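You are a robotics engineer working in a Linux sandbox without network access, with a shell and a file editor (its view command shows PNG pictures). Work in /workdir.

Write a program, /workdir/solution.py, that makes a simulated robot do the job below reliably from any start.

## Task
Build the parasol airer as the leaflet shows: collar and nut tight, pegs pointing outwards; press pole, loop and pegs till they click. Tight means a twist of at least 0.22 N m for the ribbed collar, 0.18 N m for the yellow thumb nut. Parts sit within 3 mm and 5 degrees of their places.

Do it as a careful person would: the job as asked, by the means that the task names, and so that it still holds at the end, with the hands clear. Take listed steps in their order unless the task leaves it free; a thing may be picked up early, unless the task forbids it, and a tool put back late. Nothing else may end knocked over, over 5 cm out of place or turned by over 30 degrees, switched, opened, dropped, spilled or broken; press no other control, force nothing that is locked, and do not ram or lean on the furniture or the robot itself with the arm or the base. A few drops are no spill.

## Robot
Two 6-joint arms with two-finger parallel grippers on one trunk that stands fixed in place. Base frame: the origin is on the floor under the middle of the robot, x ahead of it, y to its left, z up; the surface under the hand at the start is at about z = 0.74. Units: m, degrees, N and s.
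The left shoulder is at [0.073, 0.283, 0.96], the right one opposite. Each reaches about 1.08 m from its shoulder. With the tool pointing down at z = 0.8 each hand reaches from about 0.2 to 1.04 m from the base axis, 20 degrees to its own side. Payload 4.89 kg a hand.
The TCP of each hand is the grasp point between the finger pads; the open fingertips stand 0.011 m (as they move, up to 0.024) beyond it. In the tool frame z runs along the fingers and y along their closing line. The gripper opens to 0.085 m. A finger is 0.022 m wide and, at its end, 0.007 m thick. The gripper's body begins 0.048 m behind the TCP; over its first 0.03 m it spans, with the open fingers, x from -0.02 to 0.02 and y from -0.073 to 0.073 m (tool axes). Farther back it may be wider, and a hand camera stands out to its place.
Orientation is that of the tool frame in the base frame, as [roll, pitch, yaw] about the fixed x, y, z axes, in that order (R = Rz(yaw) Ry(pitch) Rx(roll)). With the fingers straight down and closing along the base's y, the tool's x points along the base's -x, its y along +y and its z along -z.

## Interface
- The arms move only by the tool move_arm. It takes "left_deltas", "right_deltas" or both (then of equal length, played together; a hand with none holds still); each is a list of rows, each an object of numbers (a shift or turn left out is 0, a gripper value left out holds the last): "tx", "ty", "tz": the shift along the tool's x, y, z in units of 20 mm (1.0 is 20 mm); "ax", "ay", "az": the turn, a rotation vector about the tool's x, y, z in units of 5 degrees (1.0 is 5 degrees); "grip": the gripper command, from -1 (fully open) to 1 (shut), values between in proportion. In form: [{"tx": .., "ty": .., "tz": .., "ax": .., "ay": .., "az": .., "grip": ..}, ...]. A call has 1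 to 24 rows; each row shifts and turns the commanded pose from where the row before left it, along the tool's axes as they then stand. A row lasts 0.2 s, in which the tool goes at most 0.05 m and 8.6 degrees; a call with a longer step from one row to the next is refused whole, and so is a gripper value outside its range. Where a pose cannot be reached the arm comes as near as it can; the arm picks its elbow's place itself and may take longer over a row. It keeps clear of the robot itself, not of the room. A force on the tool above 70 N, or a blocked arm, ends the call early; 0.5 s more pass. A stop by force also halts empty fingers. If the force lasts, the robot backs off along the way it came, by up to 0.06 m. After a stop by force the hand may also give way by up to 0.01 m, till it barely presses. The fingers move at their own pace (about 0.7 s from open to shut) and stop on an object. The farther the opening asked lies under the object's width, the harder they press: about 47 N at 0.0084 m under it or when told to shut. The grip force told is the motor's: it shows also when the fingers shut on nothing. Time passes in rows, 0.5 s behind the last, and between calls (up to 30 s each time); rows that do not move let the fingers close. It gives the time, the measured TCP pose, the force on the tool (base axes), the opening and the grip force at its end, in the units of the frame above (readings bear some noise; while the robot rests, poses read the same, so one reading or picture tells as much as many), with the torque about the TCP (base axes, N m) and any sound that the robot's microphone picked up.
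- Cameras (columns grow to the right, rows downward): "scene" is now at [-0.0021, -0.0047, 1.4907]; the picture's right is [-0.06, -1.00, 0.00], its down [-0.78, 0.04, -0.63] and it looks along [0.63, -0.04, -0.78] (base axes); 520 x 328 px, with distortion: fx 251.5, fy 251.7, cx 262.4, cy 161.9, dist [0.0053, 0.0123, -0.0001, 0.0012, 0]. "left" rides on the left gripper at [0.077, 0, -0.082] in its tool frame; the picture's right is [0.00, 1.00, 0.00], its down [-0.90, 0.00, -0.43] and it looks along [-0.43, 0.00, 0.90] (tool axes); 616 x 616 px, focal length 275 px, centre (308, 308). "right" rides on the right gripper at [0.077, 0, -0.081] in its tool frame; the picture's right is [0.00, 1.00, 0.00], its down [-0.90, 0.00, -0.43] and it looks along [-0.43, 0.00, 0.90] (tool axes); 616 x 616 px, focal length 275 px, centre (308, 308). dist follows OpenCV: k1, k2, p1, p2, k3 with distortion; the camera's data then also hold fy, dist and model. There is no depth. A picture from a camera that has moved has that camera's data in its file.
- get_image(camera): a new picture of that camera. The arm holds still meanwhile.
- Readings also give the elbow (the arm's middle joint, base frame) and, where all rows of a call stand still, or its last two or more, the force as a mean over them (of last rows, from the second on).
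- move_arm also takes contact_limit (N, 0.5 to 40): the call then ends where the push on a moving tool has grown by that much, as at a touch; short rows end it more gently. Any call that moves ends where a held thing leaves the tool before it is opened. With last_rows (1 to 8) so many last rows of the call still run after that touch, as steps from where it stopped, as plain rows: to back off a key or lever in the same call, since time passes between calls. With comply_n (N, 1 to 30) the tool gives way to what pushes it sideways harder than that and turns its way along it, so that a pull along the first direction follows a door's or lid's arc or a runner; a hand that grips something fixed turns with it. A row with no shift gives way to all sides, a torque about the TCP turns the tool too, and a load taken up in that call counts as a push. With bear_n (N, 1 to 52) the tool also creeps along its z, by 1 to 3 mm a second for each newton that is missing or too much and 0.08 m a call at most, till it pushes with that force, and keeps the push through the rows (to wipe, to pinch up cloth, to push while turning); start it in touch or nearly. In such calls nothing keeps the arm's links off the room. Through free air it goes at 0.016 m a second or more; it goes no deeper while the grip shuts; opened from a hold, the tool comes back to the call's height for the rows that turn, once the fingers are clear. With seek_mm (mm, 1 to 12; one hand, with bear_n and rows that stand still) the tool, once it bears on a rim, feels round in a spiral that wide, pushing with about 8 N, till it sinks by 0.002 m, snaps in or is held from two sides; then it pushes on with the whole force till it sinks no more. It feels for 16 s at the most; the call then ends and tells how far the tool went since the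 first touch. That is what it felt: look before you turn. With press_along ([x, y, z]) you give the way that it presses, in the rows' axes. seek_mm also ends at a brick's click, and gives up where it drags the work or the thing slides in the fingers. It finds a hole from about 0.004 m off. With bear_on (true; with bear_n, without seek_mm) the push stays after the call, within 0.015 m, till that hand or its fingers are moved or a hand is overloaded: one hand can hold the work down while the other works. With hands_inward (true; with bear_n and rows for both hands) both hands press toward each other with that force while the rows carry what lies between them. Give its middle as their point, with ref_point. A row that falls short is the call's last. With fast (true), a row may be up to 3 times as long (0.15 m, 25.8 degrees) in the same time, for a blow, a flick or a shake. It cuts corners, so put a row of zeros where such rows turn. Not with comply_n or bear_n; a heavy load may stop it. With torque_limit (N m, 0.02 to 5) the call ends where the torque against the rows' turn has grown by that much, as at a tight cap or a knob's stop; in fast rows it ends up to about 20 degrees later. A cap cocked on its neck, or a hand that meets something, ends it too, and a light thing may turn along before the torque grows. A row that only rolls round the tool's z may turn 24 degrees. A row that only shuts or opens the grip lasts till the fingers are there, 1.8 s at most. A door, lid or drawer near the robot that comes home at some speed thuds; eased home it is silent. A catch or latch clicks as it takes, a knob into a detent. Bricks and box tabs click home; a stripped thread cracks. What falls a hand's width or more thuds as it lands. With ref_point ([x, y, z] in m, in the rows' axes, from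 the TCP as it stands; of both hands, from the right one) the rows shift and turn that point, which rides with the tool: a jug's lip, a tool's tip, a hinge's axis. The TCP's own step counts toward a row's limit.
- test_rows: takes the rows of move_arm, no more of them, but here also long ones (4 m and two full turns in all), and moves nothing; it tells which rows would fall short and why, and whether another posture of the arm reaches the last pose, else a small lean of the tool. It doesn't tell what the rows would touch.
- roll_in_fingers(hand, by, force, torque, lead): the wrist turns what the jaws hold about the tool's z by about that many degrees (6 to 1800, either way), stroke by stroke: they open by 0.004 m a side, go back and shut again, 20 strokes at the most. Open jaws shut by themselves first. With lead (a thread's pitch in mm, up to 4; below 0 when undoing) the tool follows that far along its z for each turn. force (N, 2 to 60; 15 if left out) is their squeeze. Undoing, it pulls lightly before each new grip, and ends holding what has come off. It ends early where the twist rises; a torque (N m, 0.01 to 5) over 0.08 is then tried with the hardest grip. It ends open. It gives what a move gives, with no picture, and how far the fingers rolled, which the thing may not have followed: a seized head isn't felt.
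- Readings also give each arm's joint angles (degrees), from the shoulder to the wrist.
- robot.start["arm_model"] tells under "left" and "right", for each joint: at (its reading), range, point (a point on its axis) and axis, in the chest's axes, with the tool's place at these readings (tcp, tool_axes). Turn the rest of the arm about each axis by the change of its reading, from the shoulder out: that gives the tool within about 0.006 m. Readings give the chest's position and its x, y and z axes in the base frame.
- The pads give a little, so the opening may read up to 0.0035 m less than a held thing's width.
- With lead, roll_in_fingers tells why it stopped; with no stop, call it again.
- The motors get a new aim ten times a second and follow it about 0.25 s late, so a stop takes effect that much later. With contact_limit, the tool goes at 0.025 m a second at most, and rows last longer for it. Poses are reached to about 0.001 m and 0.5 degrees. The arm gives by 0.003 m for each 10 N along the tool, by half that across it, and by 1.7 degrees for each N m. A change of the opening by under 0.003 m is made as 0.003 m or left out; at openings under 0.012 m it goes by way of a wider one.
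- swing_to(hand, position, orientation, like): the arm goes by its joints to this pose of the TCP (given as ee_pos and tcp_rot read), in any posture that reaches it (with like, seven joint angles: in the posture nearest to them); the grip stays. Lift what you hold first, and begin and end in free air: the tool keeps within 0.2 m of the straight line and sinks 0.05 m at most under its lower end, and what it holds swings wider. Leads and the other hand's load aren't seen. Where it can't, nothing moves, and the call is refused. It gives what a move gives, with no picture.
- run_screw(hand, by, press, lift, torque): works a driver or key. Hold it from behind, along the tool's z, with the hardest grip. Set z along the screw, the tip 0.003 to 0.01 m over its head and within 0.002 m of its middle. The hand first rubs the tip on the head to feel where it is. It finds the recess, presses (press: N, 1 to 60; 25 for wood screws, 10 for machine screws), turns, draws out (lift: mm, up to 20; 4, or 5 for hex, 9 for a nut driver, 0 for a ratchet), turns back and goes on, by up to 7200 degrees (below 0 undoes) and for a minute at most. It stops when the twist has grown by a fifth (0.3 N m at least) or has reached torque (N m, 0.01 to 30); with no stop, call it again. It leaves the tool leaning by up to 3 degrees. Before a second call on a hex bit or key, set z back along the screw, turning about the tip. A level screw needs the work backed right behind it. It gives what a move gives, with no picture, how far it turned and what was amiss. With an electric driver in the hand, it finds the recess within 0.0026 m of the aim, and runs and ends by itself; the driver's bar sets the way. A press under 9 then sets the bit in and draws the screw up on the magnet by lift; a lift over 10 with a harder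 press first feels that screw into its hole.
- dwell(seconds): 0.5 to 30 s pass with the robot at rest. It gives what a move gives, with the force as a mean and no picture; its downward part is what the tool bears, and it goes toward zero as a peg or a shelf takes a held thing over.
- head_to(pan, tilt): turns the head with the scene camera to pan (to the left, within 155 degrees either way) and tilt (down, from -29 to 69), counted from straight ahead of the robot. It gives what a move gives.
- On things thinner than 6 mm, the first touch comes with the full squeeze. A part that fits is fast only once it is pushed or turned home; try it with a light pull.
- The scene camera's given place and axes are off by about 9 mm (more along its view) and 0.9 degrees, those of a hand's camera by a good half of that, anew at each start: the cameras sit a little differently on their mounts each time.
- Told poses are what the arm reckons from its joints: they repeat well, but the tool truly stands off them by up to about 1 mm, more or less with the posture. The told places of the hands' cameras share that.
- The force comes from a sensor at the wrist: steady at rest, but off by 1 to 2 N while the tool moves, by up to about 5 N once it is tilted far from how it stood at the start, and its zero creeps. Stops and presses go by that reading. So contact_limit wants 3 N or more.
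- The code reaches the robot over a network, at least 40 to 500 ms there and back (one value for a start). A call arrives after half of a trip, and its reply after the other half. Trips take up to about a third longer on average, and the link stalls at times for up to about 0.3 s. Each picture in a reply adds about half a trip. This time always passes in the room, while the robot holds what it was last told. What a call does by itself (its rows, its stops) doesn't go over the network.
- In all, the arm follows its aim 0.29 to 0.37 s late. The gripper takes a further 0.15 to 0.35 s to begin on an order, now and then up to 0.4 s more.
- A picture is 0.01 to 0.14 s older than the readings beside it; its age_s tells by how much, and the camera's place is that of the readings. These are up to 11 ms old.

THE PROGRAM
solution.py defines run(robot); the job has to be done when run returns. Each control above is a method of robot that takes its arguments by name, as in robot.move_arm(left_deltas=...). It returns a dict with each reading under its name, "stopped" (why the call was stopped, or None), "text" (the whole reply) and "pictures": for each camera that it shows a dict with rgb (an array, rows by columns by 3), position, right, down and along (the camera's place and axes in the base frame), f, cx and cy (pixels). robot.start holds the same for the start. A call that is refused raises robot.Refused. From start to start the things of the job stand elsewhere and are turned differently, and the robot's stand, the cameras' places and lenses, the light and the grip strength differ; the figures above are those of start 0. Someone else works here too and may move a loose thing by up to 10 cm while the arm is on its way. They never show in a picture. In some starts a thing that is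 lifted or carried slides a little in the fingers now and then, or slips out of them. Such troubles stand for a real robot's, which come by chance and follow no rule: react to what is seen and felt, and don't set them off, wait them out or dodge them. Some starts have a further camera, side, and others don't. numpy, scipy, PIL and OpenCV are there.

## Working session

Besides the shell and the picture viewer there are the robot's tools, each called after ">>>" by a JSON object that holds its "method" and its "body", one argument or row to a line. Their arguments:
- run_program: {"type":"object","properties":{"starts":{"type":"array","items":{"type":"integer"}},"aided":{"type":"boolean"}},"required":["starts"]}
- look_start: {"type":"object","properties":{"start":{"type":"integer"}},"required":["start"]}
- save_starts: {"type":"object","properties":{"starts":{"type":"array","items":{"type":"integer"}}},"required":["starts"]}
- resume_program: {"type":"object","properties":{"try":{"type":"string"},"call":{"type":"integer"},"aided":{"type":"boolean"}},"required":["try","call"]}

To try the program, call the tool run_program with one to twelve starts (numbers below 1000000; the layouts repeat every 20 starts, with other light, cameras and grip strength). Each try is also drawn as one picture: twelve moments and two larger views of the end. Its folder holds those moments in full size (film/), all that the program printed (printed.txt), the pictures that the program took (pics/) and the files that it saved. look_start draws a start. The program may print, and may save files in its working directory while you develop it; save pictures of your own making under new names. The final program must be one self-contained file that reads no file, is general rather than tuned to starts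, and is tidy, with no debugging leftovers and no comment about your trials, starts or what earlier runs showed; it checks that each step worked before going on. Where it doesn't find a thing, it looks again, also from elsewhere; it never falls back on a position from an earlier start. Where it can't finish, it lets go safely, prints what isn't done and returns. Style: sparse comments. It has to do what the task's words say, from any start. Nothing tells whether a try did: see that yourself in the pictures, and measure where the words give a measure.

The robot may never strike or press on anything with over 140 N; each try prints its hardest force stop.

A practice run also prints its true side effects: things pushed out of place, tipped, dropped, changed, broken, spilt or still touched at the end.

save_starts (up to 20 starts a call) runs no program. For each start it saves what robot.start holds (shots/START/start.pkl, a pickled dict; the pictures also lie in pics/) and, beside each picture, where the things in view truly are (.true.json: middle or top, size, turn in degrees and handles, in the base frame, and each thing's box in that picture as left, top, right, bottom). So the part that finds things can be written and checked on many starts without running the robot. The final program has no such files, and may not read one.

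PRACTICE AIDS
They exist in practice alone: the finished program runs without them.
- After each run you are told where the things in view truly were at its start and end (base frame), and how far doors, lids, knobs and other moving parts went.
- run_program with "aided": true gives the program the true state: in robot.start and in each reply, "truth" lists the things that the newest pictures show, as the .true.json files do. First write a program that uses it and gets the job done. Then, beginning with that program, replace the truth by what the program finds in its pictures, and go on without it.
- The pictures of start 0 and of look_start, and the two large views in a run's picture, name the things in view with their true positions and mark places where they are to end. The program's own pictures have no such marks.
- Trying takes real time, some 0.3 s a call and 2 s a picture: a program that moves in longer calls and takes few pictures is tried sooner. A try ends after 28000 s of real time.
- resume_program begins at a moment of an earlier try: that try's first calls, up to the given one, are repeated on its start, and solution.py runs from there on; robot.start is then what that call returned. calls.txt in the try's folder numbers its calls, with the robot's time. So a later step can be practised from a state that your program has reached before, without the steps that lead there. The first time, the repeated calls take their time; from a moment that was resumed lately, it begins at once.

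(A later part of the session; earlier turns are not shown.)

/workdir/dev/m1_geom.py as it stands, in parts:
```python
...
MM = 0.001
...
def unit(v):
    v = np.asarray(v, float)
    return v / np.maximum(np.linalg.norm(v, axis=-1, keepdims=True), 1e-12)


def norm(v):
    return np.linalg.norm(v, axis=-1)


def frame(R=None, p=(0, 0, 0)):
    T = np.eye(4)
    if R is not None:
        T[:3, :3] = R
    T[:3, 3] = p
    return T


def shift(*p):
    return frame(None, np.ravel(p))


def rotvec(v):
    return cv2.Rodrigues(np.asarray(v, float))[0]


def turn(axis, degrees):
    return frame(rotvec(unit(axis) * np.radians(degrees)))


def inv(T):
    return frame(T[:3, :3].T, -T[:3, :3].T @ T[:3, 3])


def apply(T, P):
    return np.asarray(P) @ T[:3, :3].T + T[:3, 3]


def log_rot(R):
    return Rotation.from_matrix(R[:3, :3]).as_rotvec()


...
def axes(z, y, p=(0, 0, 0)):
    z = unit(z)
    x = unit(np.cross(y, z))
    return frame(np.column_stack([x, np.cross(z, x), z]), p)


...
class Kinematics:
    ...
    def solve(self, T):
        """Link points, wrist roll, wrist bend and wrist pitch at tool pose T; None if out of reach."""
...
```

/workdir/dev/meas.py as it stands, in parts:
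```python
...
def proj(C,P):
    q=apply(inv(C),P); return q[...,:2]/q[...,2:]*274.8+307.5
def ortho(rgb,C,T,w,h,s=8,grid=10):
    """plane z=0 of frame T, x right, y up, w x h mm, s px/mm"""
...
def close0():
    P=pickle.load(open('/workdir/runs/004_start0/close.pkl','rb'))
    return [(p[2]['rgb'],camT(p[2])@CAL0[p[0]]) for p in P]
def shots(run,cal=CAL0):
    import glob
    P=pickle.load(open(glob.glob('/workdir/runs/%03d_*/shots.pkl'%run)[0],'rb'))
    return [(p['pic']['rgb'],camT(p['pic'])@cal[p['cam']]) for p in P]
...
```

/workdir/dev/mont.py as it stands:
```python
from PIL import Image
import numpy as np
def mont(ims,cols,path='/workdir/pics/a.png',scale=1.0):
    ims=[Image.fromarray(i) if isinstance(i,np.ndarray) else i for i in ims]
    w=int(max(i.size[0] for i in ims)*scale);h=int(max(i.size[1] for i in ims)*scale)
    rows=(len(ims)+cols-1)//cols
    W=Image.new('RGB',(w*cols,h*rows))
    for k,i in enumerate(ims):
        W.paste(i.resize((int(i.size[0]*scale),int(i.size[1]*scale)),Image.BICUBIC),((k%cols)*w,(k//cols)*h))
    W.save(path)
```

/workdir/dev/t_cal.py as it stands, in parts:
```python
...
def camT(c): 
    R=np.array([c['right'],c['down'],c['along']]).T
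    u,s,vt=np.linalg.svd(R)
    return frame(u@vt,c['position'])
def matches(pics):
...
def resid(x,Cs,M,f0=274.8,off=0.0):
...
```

View /workdir/pics/a.png

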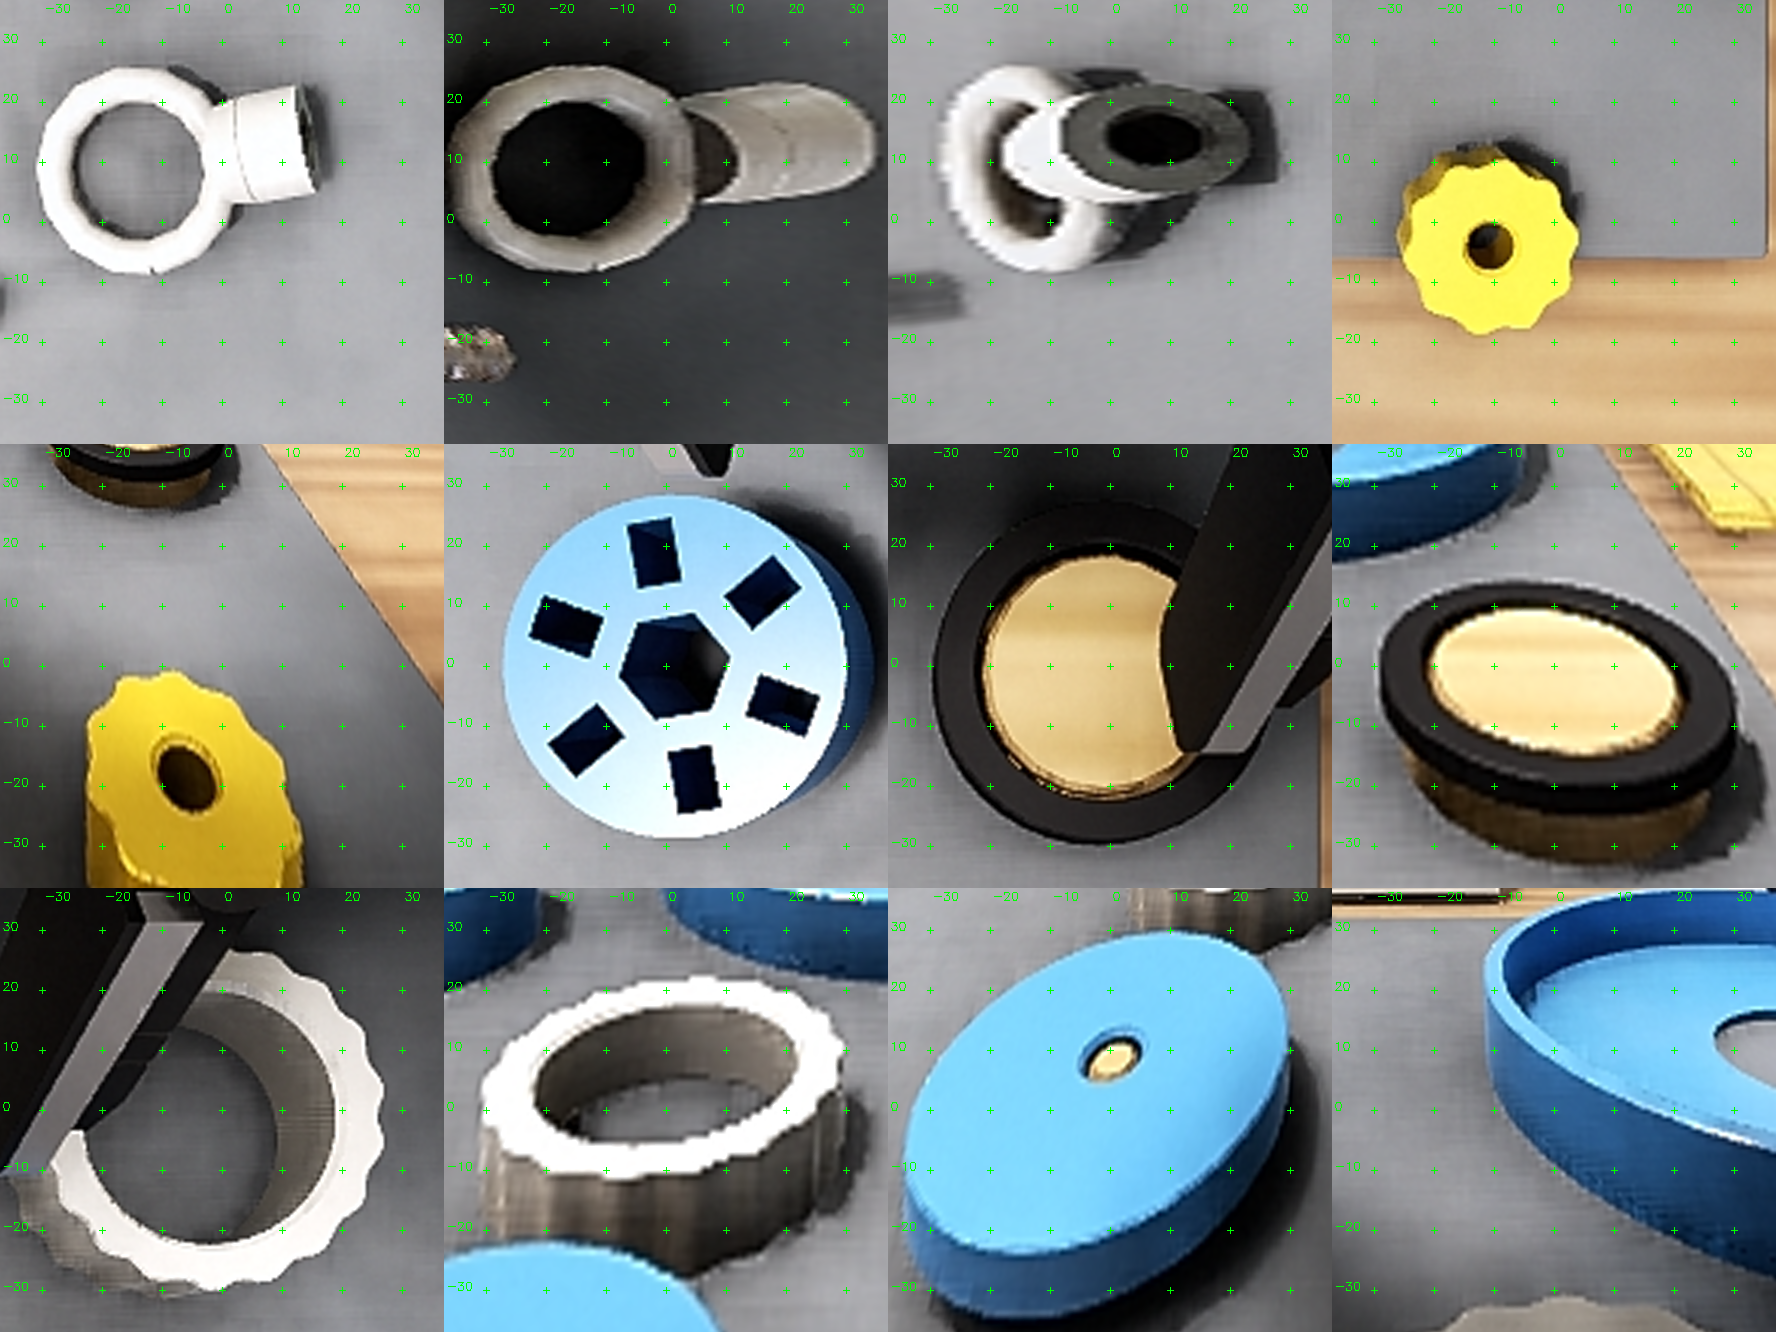

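```bash
cd /workdir
cd dev; cat > m2_shape.py <<'EOF'
from m1_geom import *


# ---------------------------------------------------------------- shapes

def circle(r, n, phase=0.0):
    a = np.radians(phase) + 2 * np.pi * np.arange(n) / n
    return np.reshape(r, (-1, 1)) * np.column_stack([np.cos(a), np.sin(a)])


def hexagon(across_flats):
    return circle(across_flats / 3 ** 0.5, 6, 30)


def oblong(x0, x1, y0, y1):
    return np.array([[x0, y0], [x1, y0], [x1, y1], [x0, y1]], float)


def lifted(xy, z):
    return np.column_stack([xy, np.full(len(xy), z)])


class Shape:
    """A union of convex solids, with samples of the edges that a camera sees on it. Built in mm, kept in m."""
    SIDES = 12

    def __init__(self, spacing=2.0):
        self.spacing = spacing
        self.corners, self.planes = [], []
        self.edges, self.rounds, self.skin = [np.zeros((0, 12))], [np.zeros((0, 7))], [np.zeros((0, 6))]

    def outline(self, poly, z, up, T=np.eye(4), hole=False):
        for a, b in zip(poly, np.roll(poly, -1, 0)):
            out = unit([b[1] - a[1], a[0] - b[0], 0]) * (-1 if hole else 1)
            self.edge([*a, z], [*b, z], up * Z, out, T)
        return self

    def edge(self, a, b, n1, n2, T):
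        a, b = apply(T, [a, b])
        n = max(1, round(norm(b - a) / self.spacing))
        P = a + np.outer((np.arange(n) + 0.5) / n, b - a)
        self.edges.append(np.column_stack([P * MM, np.tile([*unit(b - a), *T[:3, :3] @ n1, *T[:3, :3] @ n2], (n, 1))]))

    def rim(self, r, z, up, T=np.eye(4), hole=False):
        n = max(12, round(6.3 * r / self.spacing))
        return self.outline(circle(r / np.cos(np.pi / n), n), z, up, T, hole)

    def solid(self, poly, z0, z1, T=np.eye(4)):
        along = unit(np.roll(poly, -1, 0) - poly)
        N = np.vstack([lifted(along @ [[0, -1], [1, 0]], 0), Z, -Z]) @ T[:3, :3].T
        on = apply(T, np.vstack([lifted(poly, z0), [*poly[0], z1], [*poly[0], z0]])) * MM
        planes = np.column_stack([N, -np.sum(N * on, 1)])
        self.planes.append(planes[np.arange(self.SIDES + 2) % len(planes)])
        self.corners.append(apply(T, np.vstack([lifted(poly, z0), lifted(poly, z1)])) * MM)

        def ticks(a, b):
            return np.linspace(a, b, int(np.max(np.abs(b - a)) / self.spacing) + 2)
        for a, b, n in zip(poly, np.roll(poly, -1, 0), N):
            P = np.vstack([lifted(ticks(a, b)[:-1], z) for z in ticks(z0, z1)])
            self.skin.append(np.column_stack([apply(T, P) * MM, np.tile(n, (len(P), 1))]))
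        grid = np.stack(np.meshgrid(*map(ticks, poly.min(0), poly.max(0))), -1).reshape(-1, 2)
        for z, n in ((z1, N[-2]), (z0, N[-1])):
            P = apply(T, lifted(grid, z)) * MM
            P = P[(P @ planes[:, :3].T + planes[:, 3]).max(1) < 1e-6]
            self.skin.append(np.column_stack([P, np.tile(n, (len(P), 1))]))
        return self

    def prism(self, poly, z0, z1, T=np.eye(4)):
        poly = np.array(poly, float)
        poly = poly[ConvexHull(poly).vertices]
        N = lifted(unit(np.roll(poly, -1, 0) - poly) @ [[0, -1], [1, 0]], 0)
        for p, n1, n2 in zip(poly, np.roll(N, 1, 0), N):
            self.edge([*p, z0], [*p, z1], n1, n2, T)
        return self.solid(poly, z0, z1, T).outline(poly, z1, 1, T).outline(poly, z0, -1, T)

    def box(self, x0, x1, y0, y1, z0, z1, T=np.eye(4)):
        return self.prism(oblong(x0, x1, y0, y1), z0, z1, T)

    def flank(self, r, z0, z1, T=np.eye(4)):
        n = max(1, round((z1 - z0) / self.spacing))
        P = apply(T, np.outer(z0 + (z1 - z0) * (np.arange(n) + 0.5) / n, Z))
        self.rounds.append(np.column_stack([P * MM, np.tile([*T[:3, 2], r * MM], (n, 1))]))
        return self

    def rod(self, r, z0, z1, T=np.eye(4)):
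        return self.solid(circle(r, self.SIDES), z0, z1, T).flank(r, z0, z1, T).rim(r, z1, 1, T).rim(r, z0, -1, T)

    def wall(self, r0, r1, z0, z1, n=12):
        inner, outer = circle(r0 / np.cos(np.pi / n), n), circle(r1, n)
        for k in range(n):
            self.solid(np.array([inner[k - 1], outer[k - 1], outer[k], inner[k]]), z0, z1)
        return self.rim(r0, z1, 1, hole=True).rim(r0, z0, -1, hole=True)

    def tube(self, r0, r1, z0, z1, n=12):
        return self.wall(r0, r1, z0, z1, n).flank(r1, z0, z1).rim(r1, z1, 1).rim(r1, z0, -1)

    def done(self):
        self.planes = np.array(self.planes)
        self.centres = np.array([c.mean(0) for c in self.corners])
        self.radii = np.array([norm(c - c.mean(0)).max() for c in self.corners])
        self.edges, self.rounds, self.skin = map(np.vstack, (self.edges, self.rounds, self.skin))
        P, n1, n2 = self.edges[:, :3], self.edges[:, 6:9], self.edges[:, 9:]
        between = unit(n1 + n2)
        bare = np.all([self.distance(P + 0.5 * MM * (n - 0.6 * between)) > -0.45 * MM for n in (n1, n2)], 0)
        open_ = np.all([self.distance(P + 0.8 * MM * n) > -0.1 * MM for n in (n1,)], 0)
        self.edges = self.edges[bare & open_]
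        self.skin = self.skin[self.distance(self.skin[:, :3] + 0.5 * MM * self.skin[:, 3:]) > 0]
        self.points = self.skin[:, :3]
        corners = np.vstack(self.corners)
        self.hull = corners[ConvexHull(corners).vertices]
        self.middle = (corners.min(0) + corners.max(0)) / 2
        self.radius = norm(corners - self.middle).max()
        return self

    def distance(self, P):
        """Signed distance of points from the shape; outside it is never too large."""
        flat = self.planes.reshape(-1, 4).astype(np.float32)
        d = flat[:, :3] @ P.T.astype(np.float32) + flat[:, 3:]
        return d.reshape(*self.planes.shape[:2], -1).max(1).min(0)

    def hides(self, P, eye, shrink=0.4 * MM):
        """Whether the shape lies between each point and the eye (all in the shape's frame)."""
        hidden = np.zeros(len(P), bool)
        if not len(P):
            return hidden
        ray = P - eye
        to = self.centres - eye
        off = np.sum(to ** 2, 1)[:, None] - np.maximum(to @ unit(ray).T, 0) ** 2
        k, i = np.nonzero(off < self.radii[:, None] ** 2)
        planes = self.planes[k]
        start = (self.planes[..., :3] @ eye + self.planes[..., 3] + shrink)[k]
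        rate = np.einsum('nsj,nj->ns', planes[..., :3], ray[i])
        t = -start / np.where(np.abs(rate) < 1e-12, 1e-12, rate)
        enter = np.where(rate <= -1e-12, t, 0).max(1)
        leave = np.where(rate > -1e-12, t, 1).min(1)
        hidden[i[enter < np.minimum(leave, 1)]] = True
        return hidden

    def contour(self, eye):
        """Edge points that face the eye, their directions, and the way out of the shape at those on its outline."""
        P, t, n1, n2 = np.split(self.edges, 4, 1)
        look = unit(eye - P)
        f1, f2 = np.sum(n1 * look, 1), np.sum(n2 * look, 1)
        rim = (f1 > 0) != (f2 > 0)
        keep = rim | ((np.minimum(f1, f2) > 0.15) & (np.sum(n1 * n2, 1) < 0.7))
        c, axis, r = self.rounds[:, :3], self.rounds[:, 3:6], self.rounds[:, 6:]
        to = eye - c - np.sum((eye - c) * axis, 1, keepdims=True) * axis
        s = np.minimum(r / np.maximum(norm(to)[:, None], 1e-9), 1)
        side = np.cross(axis, unit(to)) * np.sqrt(1 - s * s)
        out = np.vstack([unit(to) * s + side, unit(to) * s - side])
        return (np.vstack([P[keep], np.tile(c, (2, 1)) + np.tile(r, (2, 1)) * out]), np.vstack([t[keep], axis, axis]),
                np.vstack([((n1 + n2) * rim[:, None])[keep], out]))
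EOF
cat > t_dims.py <<'EOF'
import sys,time
from m2_shape import *
from meas import *
from scipy.optimize import least_squares
np.set_printoptions(precision=2,suppress=True,linewidth=170)
F=274.8
def measure(img,C,shape,T,reach,occ=()):
    eye=apply(inv(T),C[:3,3])
    P,t,out=shape.contour(eye)
    vis=~shape.hides(P,eye)
    W=apply(T,P)
    for s,To in occ: vis&=~s.hides(apply(inv(To),W),apply(inv(To),C[:3,3]))
    uv=proj(C,W); d=unit(proj(C,apply(T,P+t*1e-4))-uv); n=d@[[0,1],[-1,0]]
    vis&=(uv>8).all(1)&(uv<608).all(1)&(apply(inv(C),W)[:,2]>0.03)
    # fingers
    vis&=~((uv[:,1]>365)&((uv[:,0]<215)|(uv[:,0]>385)))&(uv[:,1]<490)
    P,uv,n,d=P[vis],uv[vis],n[vis],d[vis]
    if not len(P): return P,uv,n,uv[:,0]
    s=np.arange(-reach-1,reach+1.01,0.5)
    prof=0
    for o in (-1,0,1):
        q=(uv[:,None]+n[:,None]*s[:,None]+d[:,None]*o).astype(np.float32)
        prof=prof+cv2.remap(img,q[...,0],q[...,1],cv2.INTER_LINEAR)/3
    g=norm(prof[:,2:]-prof[:,:-2]); s=s[1:-1]
    pk=(g[:,1:-1]>=g[:,2:])&(g[:,1:-1]>g[:,:-2])
    sc=np.sqrt(g[:,1:-1])*pk*np.exp(-0.5*(s[1:-1]/reach*1.5)**2)
    k=sc.argmax(1)+1;i=np.arange(len(k))
    a,b,c=g[i,k-1],g[i,k],g[i,k+1]
    off=s[k]+0.25*np.clip((a-c)/np.minimum(a-2*b+c,-1e-6),-1,1)
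    ok=(sc.max(1)>0)&(b>14)
    return P[ok],(uv+n*off[:,None])[ok],n[ok],b[ok]
def fitdims(build,dims,Ts,views,free=None,upright=True,draw=None,occ=(),reaches=(5,4,3,2,2,1.5,1.5)):
    """numerical joint fit: nearest-sample point-to-line"""
    keys=[k for k in dims if free is None or k in free]
    imgs=[(v[0].astype(np.float32),v[1]) for v in views]
    d0=np.array([dims[k] for k in keys],float); dv=d0.copy(); Ts=[T.copy() for T in Ts]
    mk=lambda dv:build(**{**dims,**dict(zip(keys,dv))})
    for reach in reaches:
        sh=mk(dv); var=[mk(dv+0.05*e) for e in np.eye(len(keys))]
        J=[];r=[]
        for o,T in enumerate(Ts):
            for img,C in imgs:
                P,uv,n,g=measure(img,C,sh,T,reach,list(occ)+[(sh,U) for U in Ts if U is not T])
                if len(P)<5: continue
                W=apply(T,P); e=np.sum((uv-proj(C,W))*n,1)
                G=np.stack([np.sum((proj(C,W+1e-5*a)-proj(C,W))*n,1)/1e-5 for a in np.eye(3)],1)
                j=np.zeros((len(P),len(keys)+6*len(Ts)))
                eye=apply(inv(T),C[:3,3])
                for k,v in enumerate(var):
                    Q,t,_=v.contour(eye); dist,ix=cKDTree(Q).query(P)
                    dq=Q[ix]-P; dq-=t[ix]*np.sum(dq*t[ix],1,keepdims=True); dq[norm(dq)>0.12*MM]=0
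                    j[:,k]=np.sum(G*(dq@T[:3,:3].T),1)/0.05
                b=len(keys)+6*o
                j[:,b:b+3]=np.cross(W-T[:3,3],G)*np.pi/180; j[:,b+3:b+6]=G*MM
                w=np.sqrt(np.minimum(g/60,1)/(1+(e/(0.3*reach))**2))
                J.append(j*w[:,None]);r.append(e*w)
        J=np.vstack(J);r=np.concatenate(r)
        reg=np.r_[np.full(len(keys),1.0),np.tile([1e4 if upright else .3]*2+[.3]+[.1]*3,len(Ts))]
        x=np.linalg.solve(J.T@J+np.diag(reg),J.T@r-reg*np.r_[dv-d0,np.zeros(6*len(Ts))])
        dv=dv+x[:len(keys)]
        for o in range(len(Ts)):
            b=len(keys)+6*o; Ts[o]=frame(rotvec(np.radians(x[b:b+3]))@Ts[o][:3,:3],Ts[o][:3,3]+x[b+3:b+6]*MM)
    print(build.__name__,{k:round(float(v),2) for k,v in zip(keys,dv)},'rms',np.sqrt(np.mean(r**2)).round(2),len(r))
    for T in Ts: print('   at',T[:3,3]*1000,Rotation.from_matrix(T[:3,:3]).as_euler('xyz',degrees=True))
    sh=mk(dv)
    if draw is not None:
        for k in draw: OUT.append(overlay(*views[k],[(sh,T) for T in Ts]))
    return sh,Ts
OUT=[]
def overlay(rgb,C,items,size=440,pad=6):
    uv=np.vstack([proj(C,apply(T,s.hull)) for s,T in items[:1]]); c=(uv.min(0)+uv.max(0))/2; z=size/((uv.max(0)-uv.min(0)).max()+2*pad)
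    im=cv2.warpAffine(rgb,np.array([[z,0,size/2-z*c[0]],[0,z,size/2-z*c[1]]]),(size,size),flags=cv2.INTER_CUBIC)
    for s,T in items:
        eye=apply(inv(T),C[:3,3]);P,t,out=s.contour(eye);P=P[~s.hides(P,eye)]
        for q in (proj(C,apply(T,P))-c)*z+size/2: cv2.circle(im,(int(round(q[0])),int(round(q[1]))),1,(0,255,0),-1)
    return im[::-1,::-1].copy()
XZ=turn(X,90)   # prism drawn in (x,z), extruded along -y
YZ=frame(np.array([[0,0,1],[1,0,0],[0,1,0.]]))  # drawn in (y,z), extruded along x
def base(R,h,r,H,af): return Shape().rod(R,0,h).rod(r,h,H).outline(hexagon(af),H,1,hole=True).done()
def hub(R,h,af,a,b,w):
    s=Shape().rod(R,0,h).outline(hexagon(af),h,1,hole=True)
    for k in range(6): s.outline(oblong(a,b,-w,w),h,1,turn(Z,60*k),hole=True)
    return s.done()
def dish(R,h,Ri,r,t): return Shape(3).tube(Ri,R,0,h,24).wall(r,Ri+1,0,t).done()
def disc(R,h,r): return Shape().rod(R,0,h).rim(r,h,1,hole=True).done()
def gasket(R,h,r): return Shape().tube(r,R,0,h).done()
def arm(x0,w,h,L,R,r,sh,f0,fw,fd):
    return Shape().box(x0,L,-w,w,0,h).rod(R,0,h,shift(L,0,0)).rod(r,h,sh,shift(L,0,0)).box(x0,f0,-fw,fw,-fd,0).done()
def peg(R,h,r,L,w,nb,c,lw,yt,zt,tt,ym,zm,yb,zb,zi,zk):
    s=Shape().rod(R,0,h).rim(r,h,1,hole=True).rim(r,0,-1,hole=True).box(4,L,-w,w,nb,h).box(c-1.2,c+1.2,-1.2,1.2,-34,nb)
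    for m in (1,-1):
        s.prism([(m*yt,zt),(m*(yt-tt),zt),(m*0.5,zi),(m*ym,zm)],c-lw,c+lw,YZ)
        s.prism([(m*0.5,zi),(m*ym,zm),(m*ym,zk),(m*yb,zb),(m*0.5,zb)],c-lw,c+lw,YZ)
    return s.done()
def pole(af,f0,f1,R,top,r,L): return Shape().prism(hexagon(af),0,top).rod(R,f0,f1).rod(r,top,L).done()
def loop(R,h,c,Rt,rt,r):
    s=Shape().rod(R,0,h).rim(r,0,-1,hole=True)
    for k in range(16):
        T=shift(0,0,c)@turn(Y,22.5*k)@shift(Rt,0,0); s.solid(circle(rt,8),-3,3,T).flank(rt,-2.4,2.4,T)
    return s.done()
def knob(R,r,h,amp,n):
    n=int(n);a=np.arange(n*4); poly=circle(R+amp*np.cos(2*np.pi*a/4),n*4)
    return Shape().wall(r,R-amp,0,h).outline(poly,h,1).outline(poly,0,-1).done()
if __name__=='__main__':
    S=shots(6); C0=close0()
    at=lambda x,y,z,yaw=0: shift(x,y,z)@turn(Z,yaw)
    R=S[:16]+C0[:10]
    fitdims(base,dict(R=70,h=18,r=21,H=52,af=17),[at(.635,-.04,.749,90)],S[:4]+C0[:2],draw=(0,3),reaches=(12,8,5,4,3,2,2,1.5))
    fitdims(hub,dict(R=28.5,h=22,af=16.5,a=13.5,b=24.5,w=3.8),[at(.617,-.216,.749,10)],S[16:]+C0[:10],draw=(0,3))
    fitdims(dish,dict(R=72,h=19,Ri=68,r=22,t=2.5),[at(.67,-.335,.749)],C0[8:10]+S[8:16],draw=(1,))
    fitdims(disc,dict(R=28.5,h=9,r=4.5),[at(.467,-.29,.757)],S[8:16]+C0[4:8],draw=(4,))
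    fitdims(gasket,dict(R=28.5,h=5,r=22),[at(.535,-.385,.759)],S[12:16]+C0[6:10],draw=(0,))
    fitdims(arm,dict(x0=-5,w=5,h=12,L=108,R=7,r=3,sh=22,f0=5,fw=3.5,fd=17),[at(.62,.137,.768),at(.62,.174,.768),at(.62,.322,.768),shift(.585,.235,.755)@turn(Z,93)@turn(X,90)@shift(-.055,0,-.002)],S[27:32]+C0[10:12],upright=False,draw=(1,))
    fitdims(peg,dict(R=6.7,h=12,r=3.2,L=22.5,w=3.7,nb=2.3,c=20,lw=6.5,yt=14.5,zt=-4,tt=2.5,ym=7.5,zm=-37,yb=2.8,zb=-64,zi=-42,zk=-53),[at(.537,.21,.821,180),at(.537,.172,.821,180)],S[20:26]+C0[10:12],upright=False,draw=(2,3,4,5))
    mont(OUT,4)
EOF
time python3 t_dims.py
```

```text
base {'R': 71.31, 'h': 18.79, 'r': 20.14, 'H': 51.87, 'af': 16.46} rms 0.26 1660
   at [634.87 -39.92 748.48] [ 0.03 -0.02 92.48]
hub {'R': 28.75, 'h': 21.44, 'af': 16.43, 'a': 13.92, 'b': 24.68, 'w': 3.67} rms 0.29 3193
   at [ 617.11 -216.71  749.23] [-0.01 -0.    9.98]
dish {'R': 71.23, 'h': 17.81, 'Ri': 67.57, 'r': 21.79, 't': 2.27} rms 0.29 1468
   at [ 669.8  -334.61  749.21] [ 0.02 -0.03  0.62]
disc {'R': 28.4, 'h': 9.02, 'r': 4.57} rms 0.32 1509
   at [ 467.31 -289.8   756.08] [ 0.01 -0.   -0.01]
gasket {'R': 28.71, 'h': 3.76, 'r': 21.06} rms 0.28 1312
   at [ 534.33 -384.66  759.22] [ 0.   -0.01 -0.  ]
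arm {'x0': -4.9, 'w': 4.95, 'h': 11.35, 'L': 107.7, 'R': 7.01, 'r': 3.06, 'sh': 20.85, 'f0': 5.2, 'fw': 3.55, 'fd': 17.0} rms 0.26 4311
   at [620.82 136.13 767.82] [-0.82 -0.37 -0.36]
   at [620.73 173.19 768.1 ] [-0.71 -0.08 -0.31]
   at [620.78 320.4  768.12] [-0.72  0.03 -0.26]
   at [587.41 178.85 753.51] [91.25 -1.02 93.28]
peg {'R': 6.57, 'h': 12.59, 'r': 3.08, 'L': 22.85, 'w': 2.94, 'nb': 2.95, 'c': 20.44, 'lw': 6.58, 'yt': 15.69, 'zt': -3.9, 'tt': 4.73, 'ym': 5.74, 'zm': -38.96, 'yb': 3.55, 'zb': -62.8, 'zi': -43.04, 'zk': -53.29} rms 0.29 2126
   at [536.77 209.64 820.89] [  -1.59    2.3  -177.6 ]
   at [536.87 171.6  820.49] [  -0.64    2.27 -179.08]
real	0m11.285s
user	0m18.857s
sys	0m0.283s
```

View /workdir/pics/a.png

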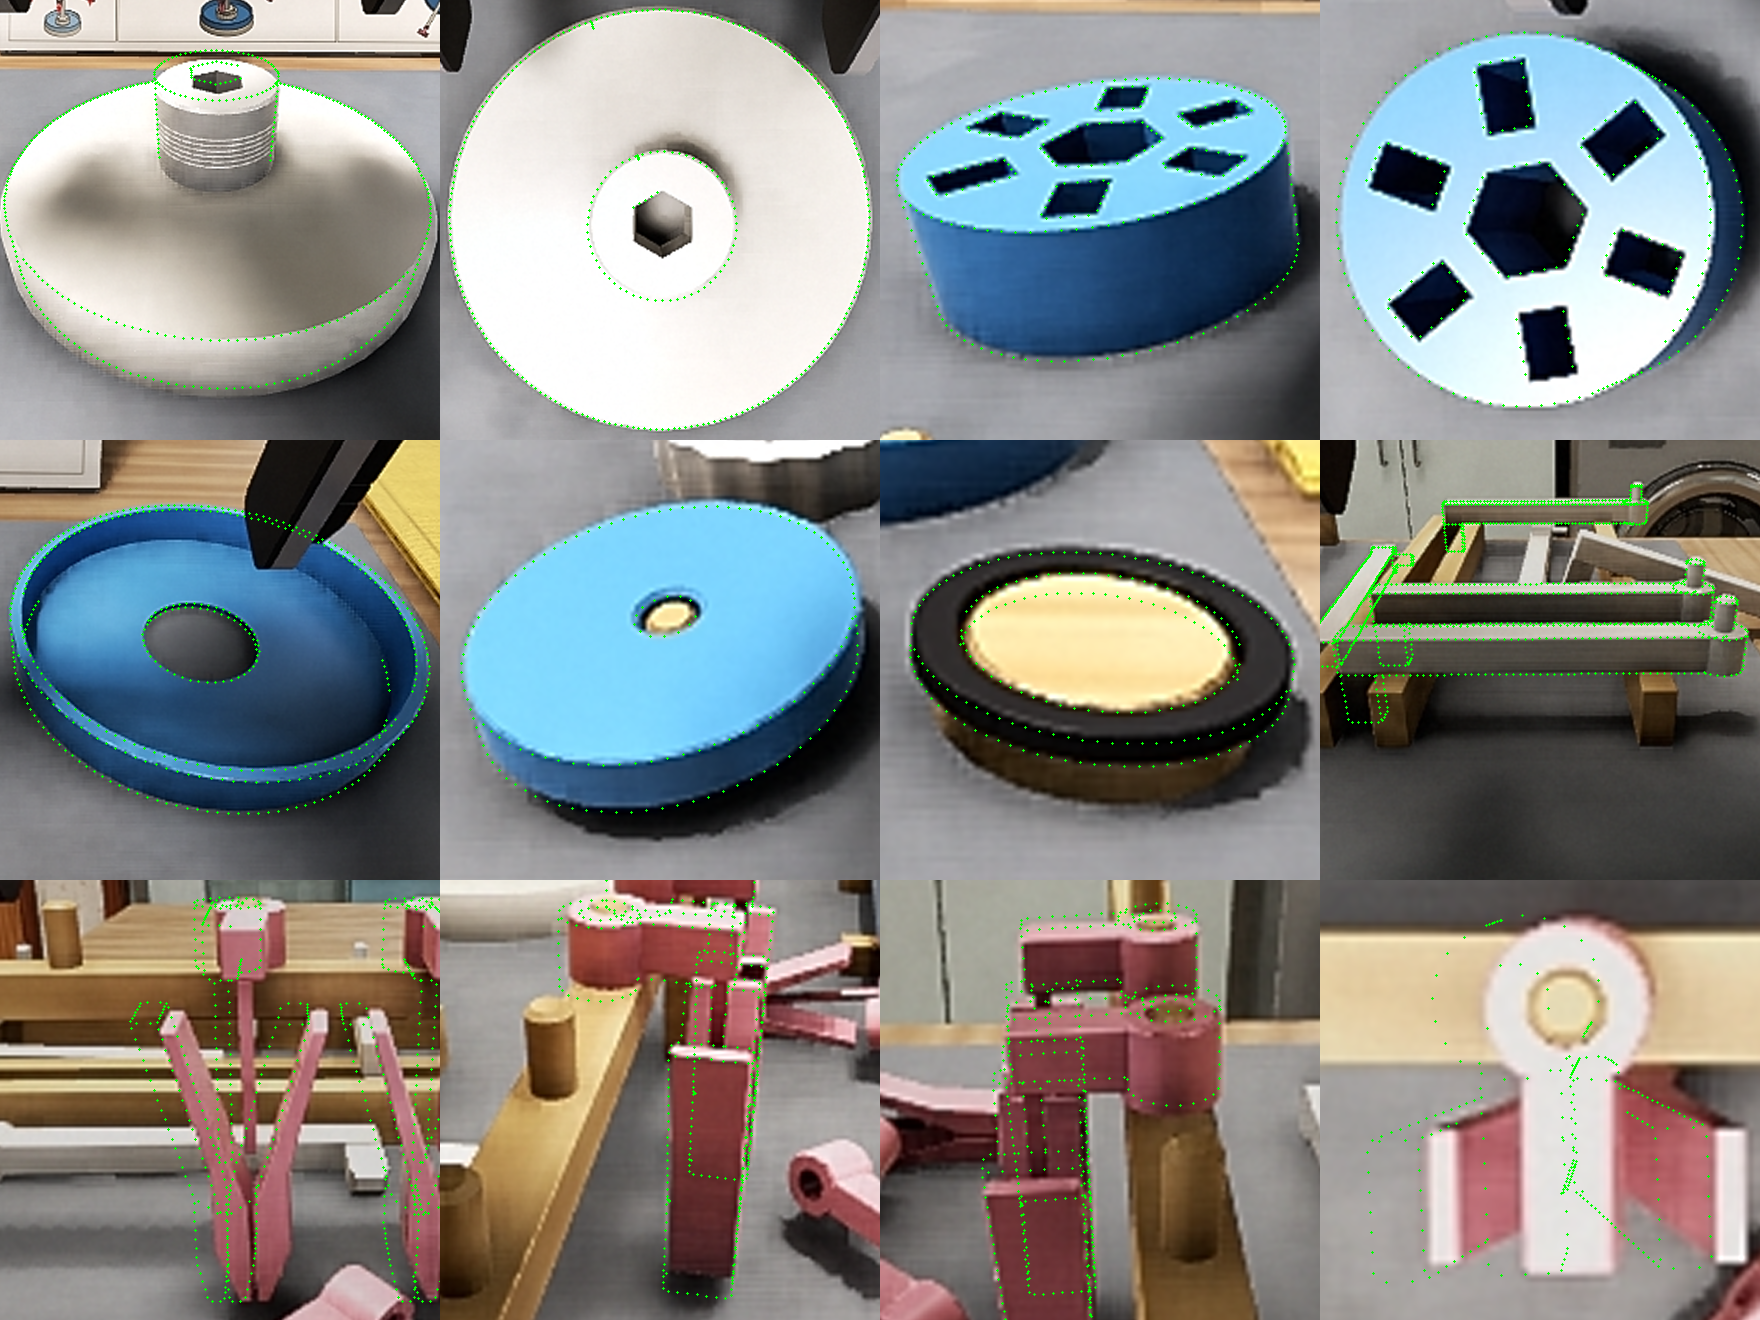

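```bash
cd /workdir/dev; cat > t_x.py <<'EOF'
from t_cal import *
import glob
for run in (5,6):
  P=pickle.load(open(glob.glob('../runs/%03d_*/shots.pkl'%run)[0],'rb'))
  for h in ('right','left'):
    Q=[p for p in P if p['cam']==h and not p['tag'].startswith('grip')][-14:]
    pics=[p['pic'] for p in Q]; Cs=[camT(c) for c in pics]
    m=np.array([(inv(p[h])@C)[:3,3]*1000 for p,C in zip(Q,Cs)])
    print(run,h,'mount',m.mean(0),m.std(0))
    dark=np.median([c['rgb'].max(2) for c in pics],0)<45
    print('  finger px',np.argwhere(dark[340:420,100:300]).mean(0),np.argwhere(dark[340:420,320:520]).mean(0))
    M=matches(pics)
    x=np.zeros(7)
    for thr in (15,8,4,1.5,1.2):
        r,pts=resid(x,Cs,M); ok=(abs(r)<thr)&(pts[:,2]<1.05)&(pts[:,2]>-0.1)&np.concatenate([norm(m[2]-m[3])>5 for m in M])
        s=least_squares(lambda x:np.r_[resid(x,Cs,M,off=0.25)[0][ok],x[6]*1e5],x,loss='soft_l1',f_scale=thr/3,x_scale=0.01);x=s.x
    print('  rot',np.degrees(x[:3]),'t',x[3:6]*1000,'n',ok.sum(),'rms',np.sqrt(np.mean(s.fun**2)))
EOF
python3 t_x.py
```

```text
5 right mount [ 77.002   0.066 -81.231] [0.232 0.337 0.241]
  finger px [62.278 83.822] [ 62.879 114.69 ]
  rot [ 0.041  0.107 -0.312] t [-1.273 -4.354  6.258] n 1580 rms 0.30434885070239387
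5 left mount [ 76.85   -0.09  -81.757] [0.88  0.823 0.418]
  finger px [59.793 76.414] [ 59.417 107.815]
  rot [ 0.395 -0.017  0.283] t [ 2.287 -1.412  3.424] n 2382 rms 0.2695895575290293
6 right mount [ 77.025  -0.033 -81.311] [0.199 0.314 0.114]
  finger px [62.285 83.333] [ 62.738 114.913]
  rot [ 0.07   0.077 -0.243] t [-2.145 -4.189  2.954] n 1198 rms 0.2368149612172767
6 left mount [ 76.226  -0.304 -81.69 ] [0.474 0.908 0.527]
  finger px [59.694 76.294] [ 59.403 108.26 ]
  rot [1.03  0.025 0.287] t [-2.532 -0.305 -0.614] n 609 rms 0.2932016662715805
```

```bash
cd /workdir/dev; cat > t_x.py <<'EOF'
from t_dims import *
S=shots(6);S5=shots(5);C0=close0()
P=pickle.load(open('../runs/006_start0/shots.pkl','rb'))
for k in range(20,32):
    p=P[k];C=camT(p['pic']);m=inv(p['left'])@C
    print(k,m[:3,3]*1000,np.degrees(log_rot(m[:3,:3]@(inv(P[20]['left'])@camT(P[20]['pic']))[:3,:3].T)),p['pic']['age_s'])
ims=[ortho(*v,top(.537,.19,.833),74,40,6) for v in (S[20],S[22],S[23],S[24],S[25],S[26],S[30],S[31],C0[10],C0[11],S5[9],S5[10],S5[11],S5[12],S5[14],S5[15])]
mont(ims,4)
EOF
python3 t_x.py
```

```text
20 [ 76.16  -0.89 -82.34] [0. 0. 0.] 0.03
21 [ 75.57  -0.89 -81.24] [ 0.04  0.01 -0.  ] 0.055
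22 [ 75.87  -0.61 -81.09] [ 0.03 -0.03  0.08] 0.025
23 [ 76.24   1.21 -81.08] [0.03 0.02 0.09] 0.033
24 [ 77.16  -1.33 -81.99] [ 0.04  0.01 -0.05] 0.028
25 [ 76.01  -0.82 -82.07] [ 0.01 -0.06  0.02] 0.033
26 [ 75.97   0.49 -81.22] [0.02 0.   0.07] 0.032
27 [ 76.22  -0.93 -82.34] [ 0.07 -0.07 -0.02] 0.044
28 [ 77.26  -1.13 -82.32] [ 0.02 -0.03 -0.04] 0.04
29 [ 75.96   0.95 -81.11] [-0.    0.09  0.08] 0.048
30 [ 76.21  -0.78 -82.15] [ 0.08 -0.05 -0.01] 0.054
31 [ 76.07   1.1  -81.33] [0.02 0.07 0.05] 0.026
```

View /workdir/pics/a.png

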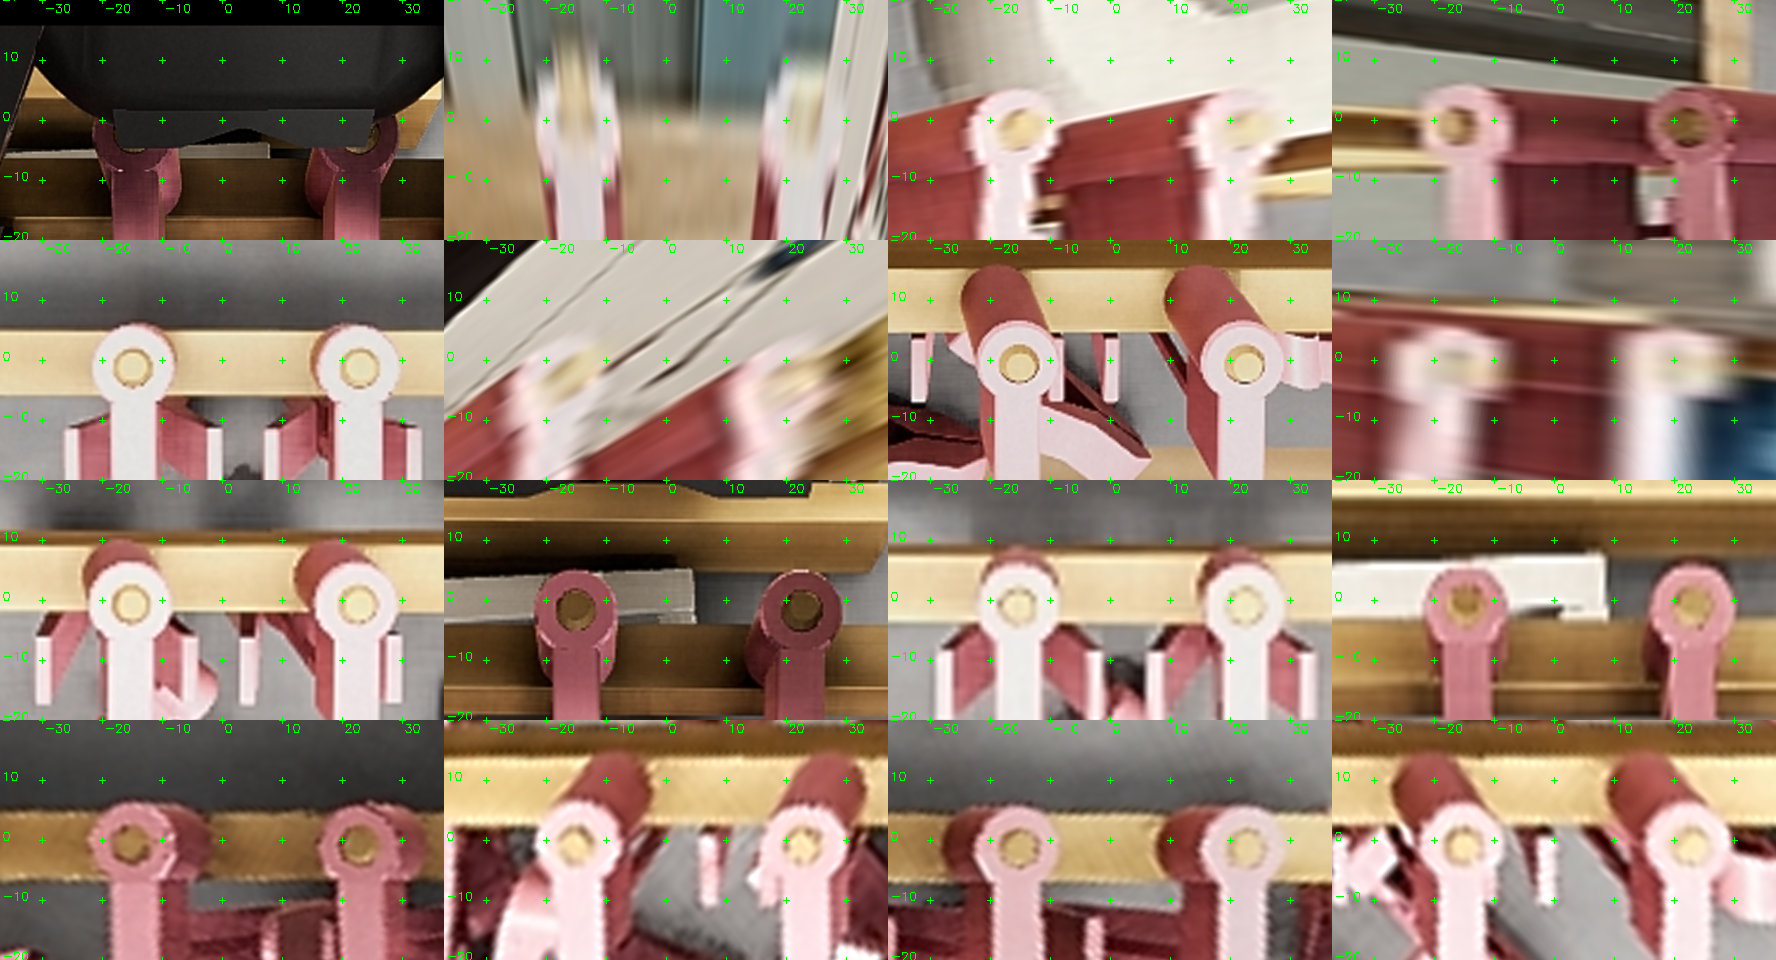

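```bash
cd /workdir/dev
cat > t_x.py <<'EOF'
from t_dims import *
S=shots(6);S5=shots(5);C0=close0()
at=lambda x,y,z,yaw=0: shift(x,y,z)@turn(Z,yaw)
fitdims(base,dict(R=71.3,h=18,r=20.3,H=49,af=16.5),[at(.635,-.04,.749,90)],S[:4]+C0[:2],draw=(0,),reaches=(3,3,2,2,1.5))
fitdims(peg,dict(R=6.7,h=12,r=3.1,L=22.5,w=3.7,nb=2.3,c=20,lw=6.5,yt=14.5,zt=-4,tt=2.5,ym=7.5,zm=-37,yb=2.8,zb=-64,zi=-42,zk=-53),[at(.536,.2052,.821,180),at(.536,.167,.821,180)],S[20:26]+S[30:31]+C0[10:12],upright=False,draw=(2,3,5),reaches=(4,3,3,2,2,1.5,1.5))
fitdims(pole,dict(af=16,f0=128,f1=134,R=13,top=160,r=4,L=206),[shift(.47,.06,.769)@turn(X,90)],S[4:8]+C0[2:5],upright=False,draw=(0,3))
fitdims(loop,dict(R=8.7,h=14,c=29,Rt=14,rt=3,r=4.5),[shift(.5,-.203,.758)@turn(Z,97)@turn(Y,100)@turn(Z,90)],S[8:12]+C0[4:6],upright=False,draw=(2,3))
def collar(R,r,h,amp): return knob(R,r,h,amp,16)
def nut(R,r,h,amp): return knob(R,r,h,amp,9)
fitdims(collar,dict(R=28,r=21.5,h=16,amp=0.0),[at(.54,-.295,.749)],S[8:16]+C0[4:10],free='R r h'.split(),draw=(4,))
fitdims(nut,dict(R=14.3,r=4.2,h=14,amp=0.0),[at(.443,-.368,.755)],S[12:16]+C0[6:8],free='R r h'.split(),draw=(0,),reaches=(8,6,4,3,2,2))
def rails(a0,a1,b0,b1,c0,c1,y0,y1,h): return Shape(4).box(a0,a1,y0,y1,0,h).box(b0,b1,y0,y1,0,h).box(c0,c1,y0,y1,0,h).done()
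L=S[20:32]+C0[10:12]+S5[9:18]
fitdims(rails,dict(a0=-24,a1=-16,b0=-5,b1=3,c0=66,c1=74,y0=160,y1=372,h=19),[at(.635,-.04,.749)],L,draw=(7,))
def gantry(x0,x1,y0,y1,z0,z1,p0,p1,q0,q1,r,top,f,d):
    s=Shape(4).box(x0,x1,y0,y1,z0,z1).box(x0,x1,p0,p1,0,z0).box(x0,x1,q0,q1,0,z0)
    for k in range(6): s.rod(r,z1,top,shift((x0+x1)/2,f+d*k,0))
    return s.done()
fitdims(gantry,dict(x0=-104,x1=-94,y0=150,y1=378,z0=60,z1=72,p0=150,p1=158,q0=370,q1=378,r=2.7,top=84,f=169,d=38),[at(.635,-.04,.749)],L,draw=(2,11),reaches=(10,8,6,4,3,2,2))
mont(OUT,4)
EOF
python3 t_x.py
```

```text
base {'R': 71.25, 'h': 18.6, 'r': 20.22, 'H': 48.04, 'af': 16.15} rms 0.25 1874
   at [635.02 -39.96 748.58] [ 0.01 -0.01 89.89]
peg {'R': 6.87, 'h': 11.91, 'r': 3.37, 'L': 22.49, 'w': 3.94, 'nb': 2.94, 'c': 19.97, 'lw': 6.32, 'yt': 14.99, 'zt': -5.77, 'tt': 2.7, 'ym': 7.26, 'zm': -35.69, 'yb': 2.7, 'zb': -63.07, 'zi': -41.87, 'zk': -52.43} rms 0.27 4279
   at [536.42 204.98 820.83] [   0.07    2.42 -179.49]
   at [536.35 167.24 820.82] [  -0.02    2.37 -179.2 ]
pole {'af': 16.49, 'f0': 128.91, 'f1': 135.11, 'R': 13.17, 'top': 158.5, 'r': 3.51, 'L': 203.5} rms 0.25 1482
   at [469.57  58.34 769.  ] [90.1  10.39  0.13]
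loop {'R': 8.81, 'h': 15.29, 'c': 29.61, 'Rt': 14.53, 'rt': 2.89, 'r': 4.64} rms 0.28 624
   at [ 500.98 -204.26  759.54] [  99.86    2.32 -169.24]
collar {'R': 28.76, 'r': 21.69, 'h': 15.06} rms 0.32 1585
   at [ 540.3  -294.77  748.65] [ 0.01 -0.    0.03]
nut {'R': 14.0, 'r': 4.85, 'h': 14.5} rms 0.41 125
   at [ 442.16 -369.06  754.16] [-0.  0.  0.]
rails {'a0': -20.61, 'a1': -20.51, 'b0': -8.58, 'b1': 1.31, 'c0': 68.28, 'c1': 78.1, 'y0': 160.95, 'y1': 371.04, 'h': 19.18} rms 0.25 6472
   at [635.21 -39.44 748.41] [-0.   -0.01 -0.07]
gantry {'x0': -104.96, 'x1': -93.04, 'y0': 144.85, 'y1': 383.49, 'z0': 61.2, 'z1': 70.67, 'p0': 152.43, 'p1': 152.57, 'q0': 375.39, 'q1': 375.86, 'r': 3.31, 'top': 82.86, 'f': 168.53, 'd': 38.25} rms 0.32 5104
   at [634.89 -40.19 749.49] [ 0.01 -0.01 -0.04]
```

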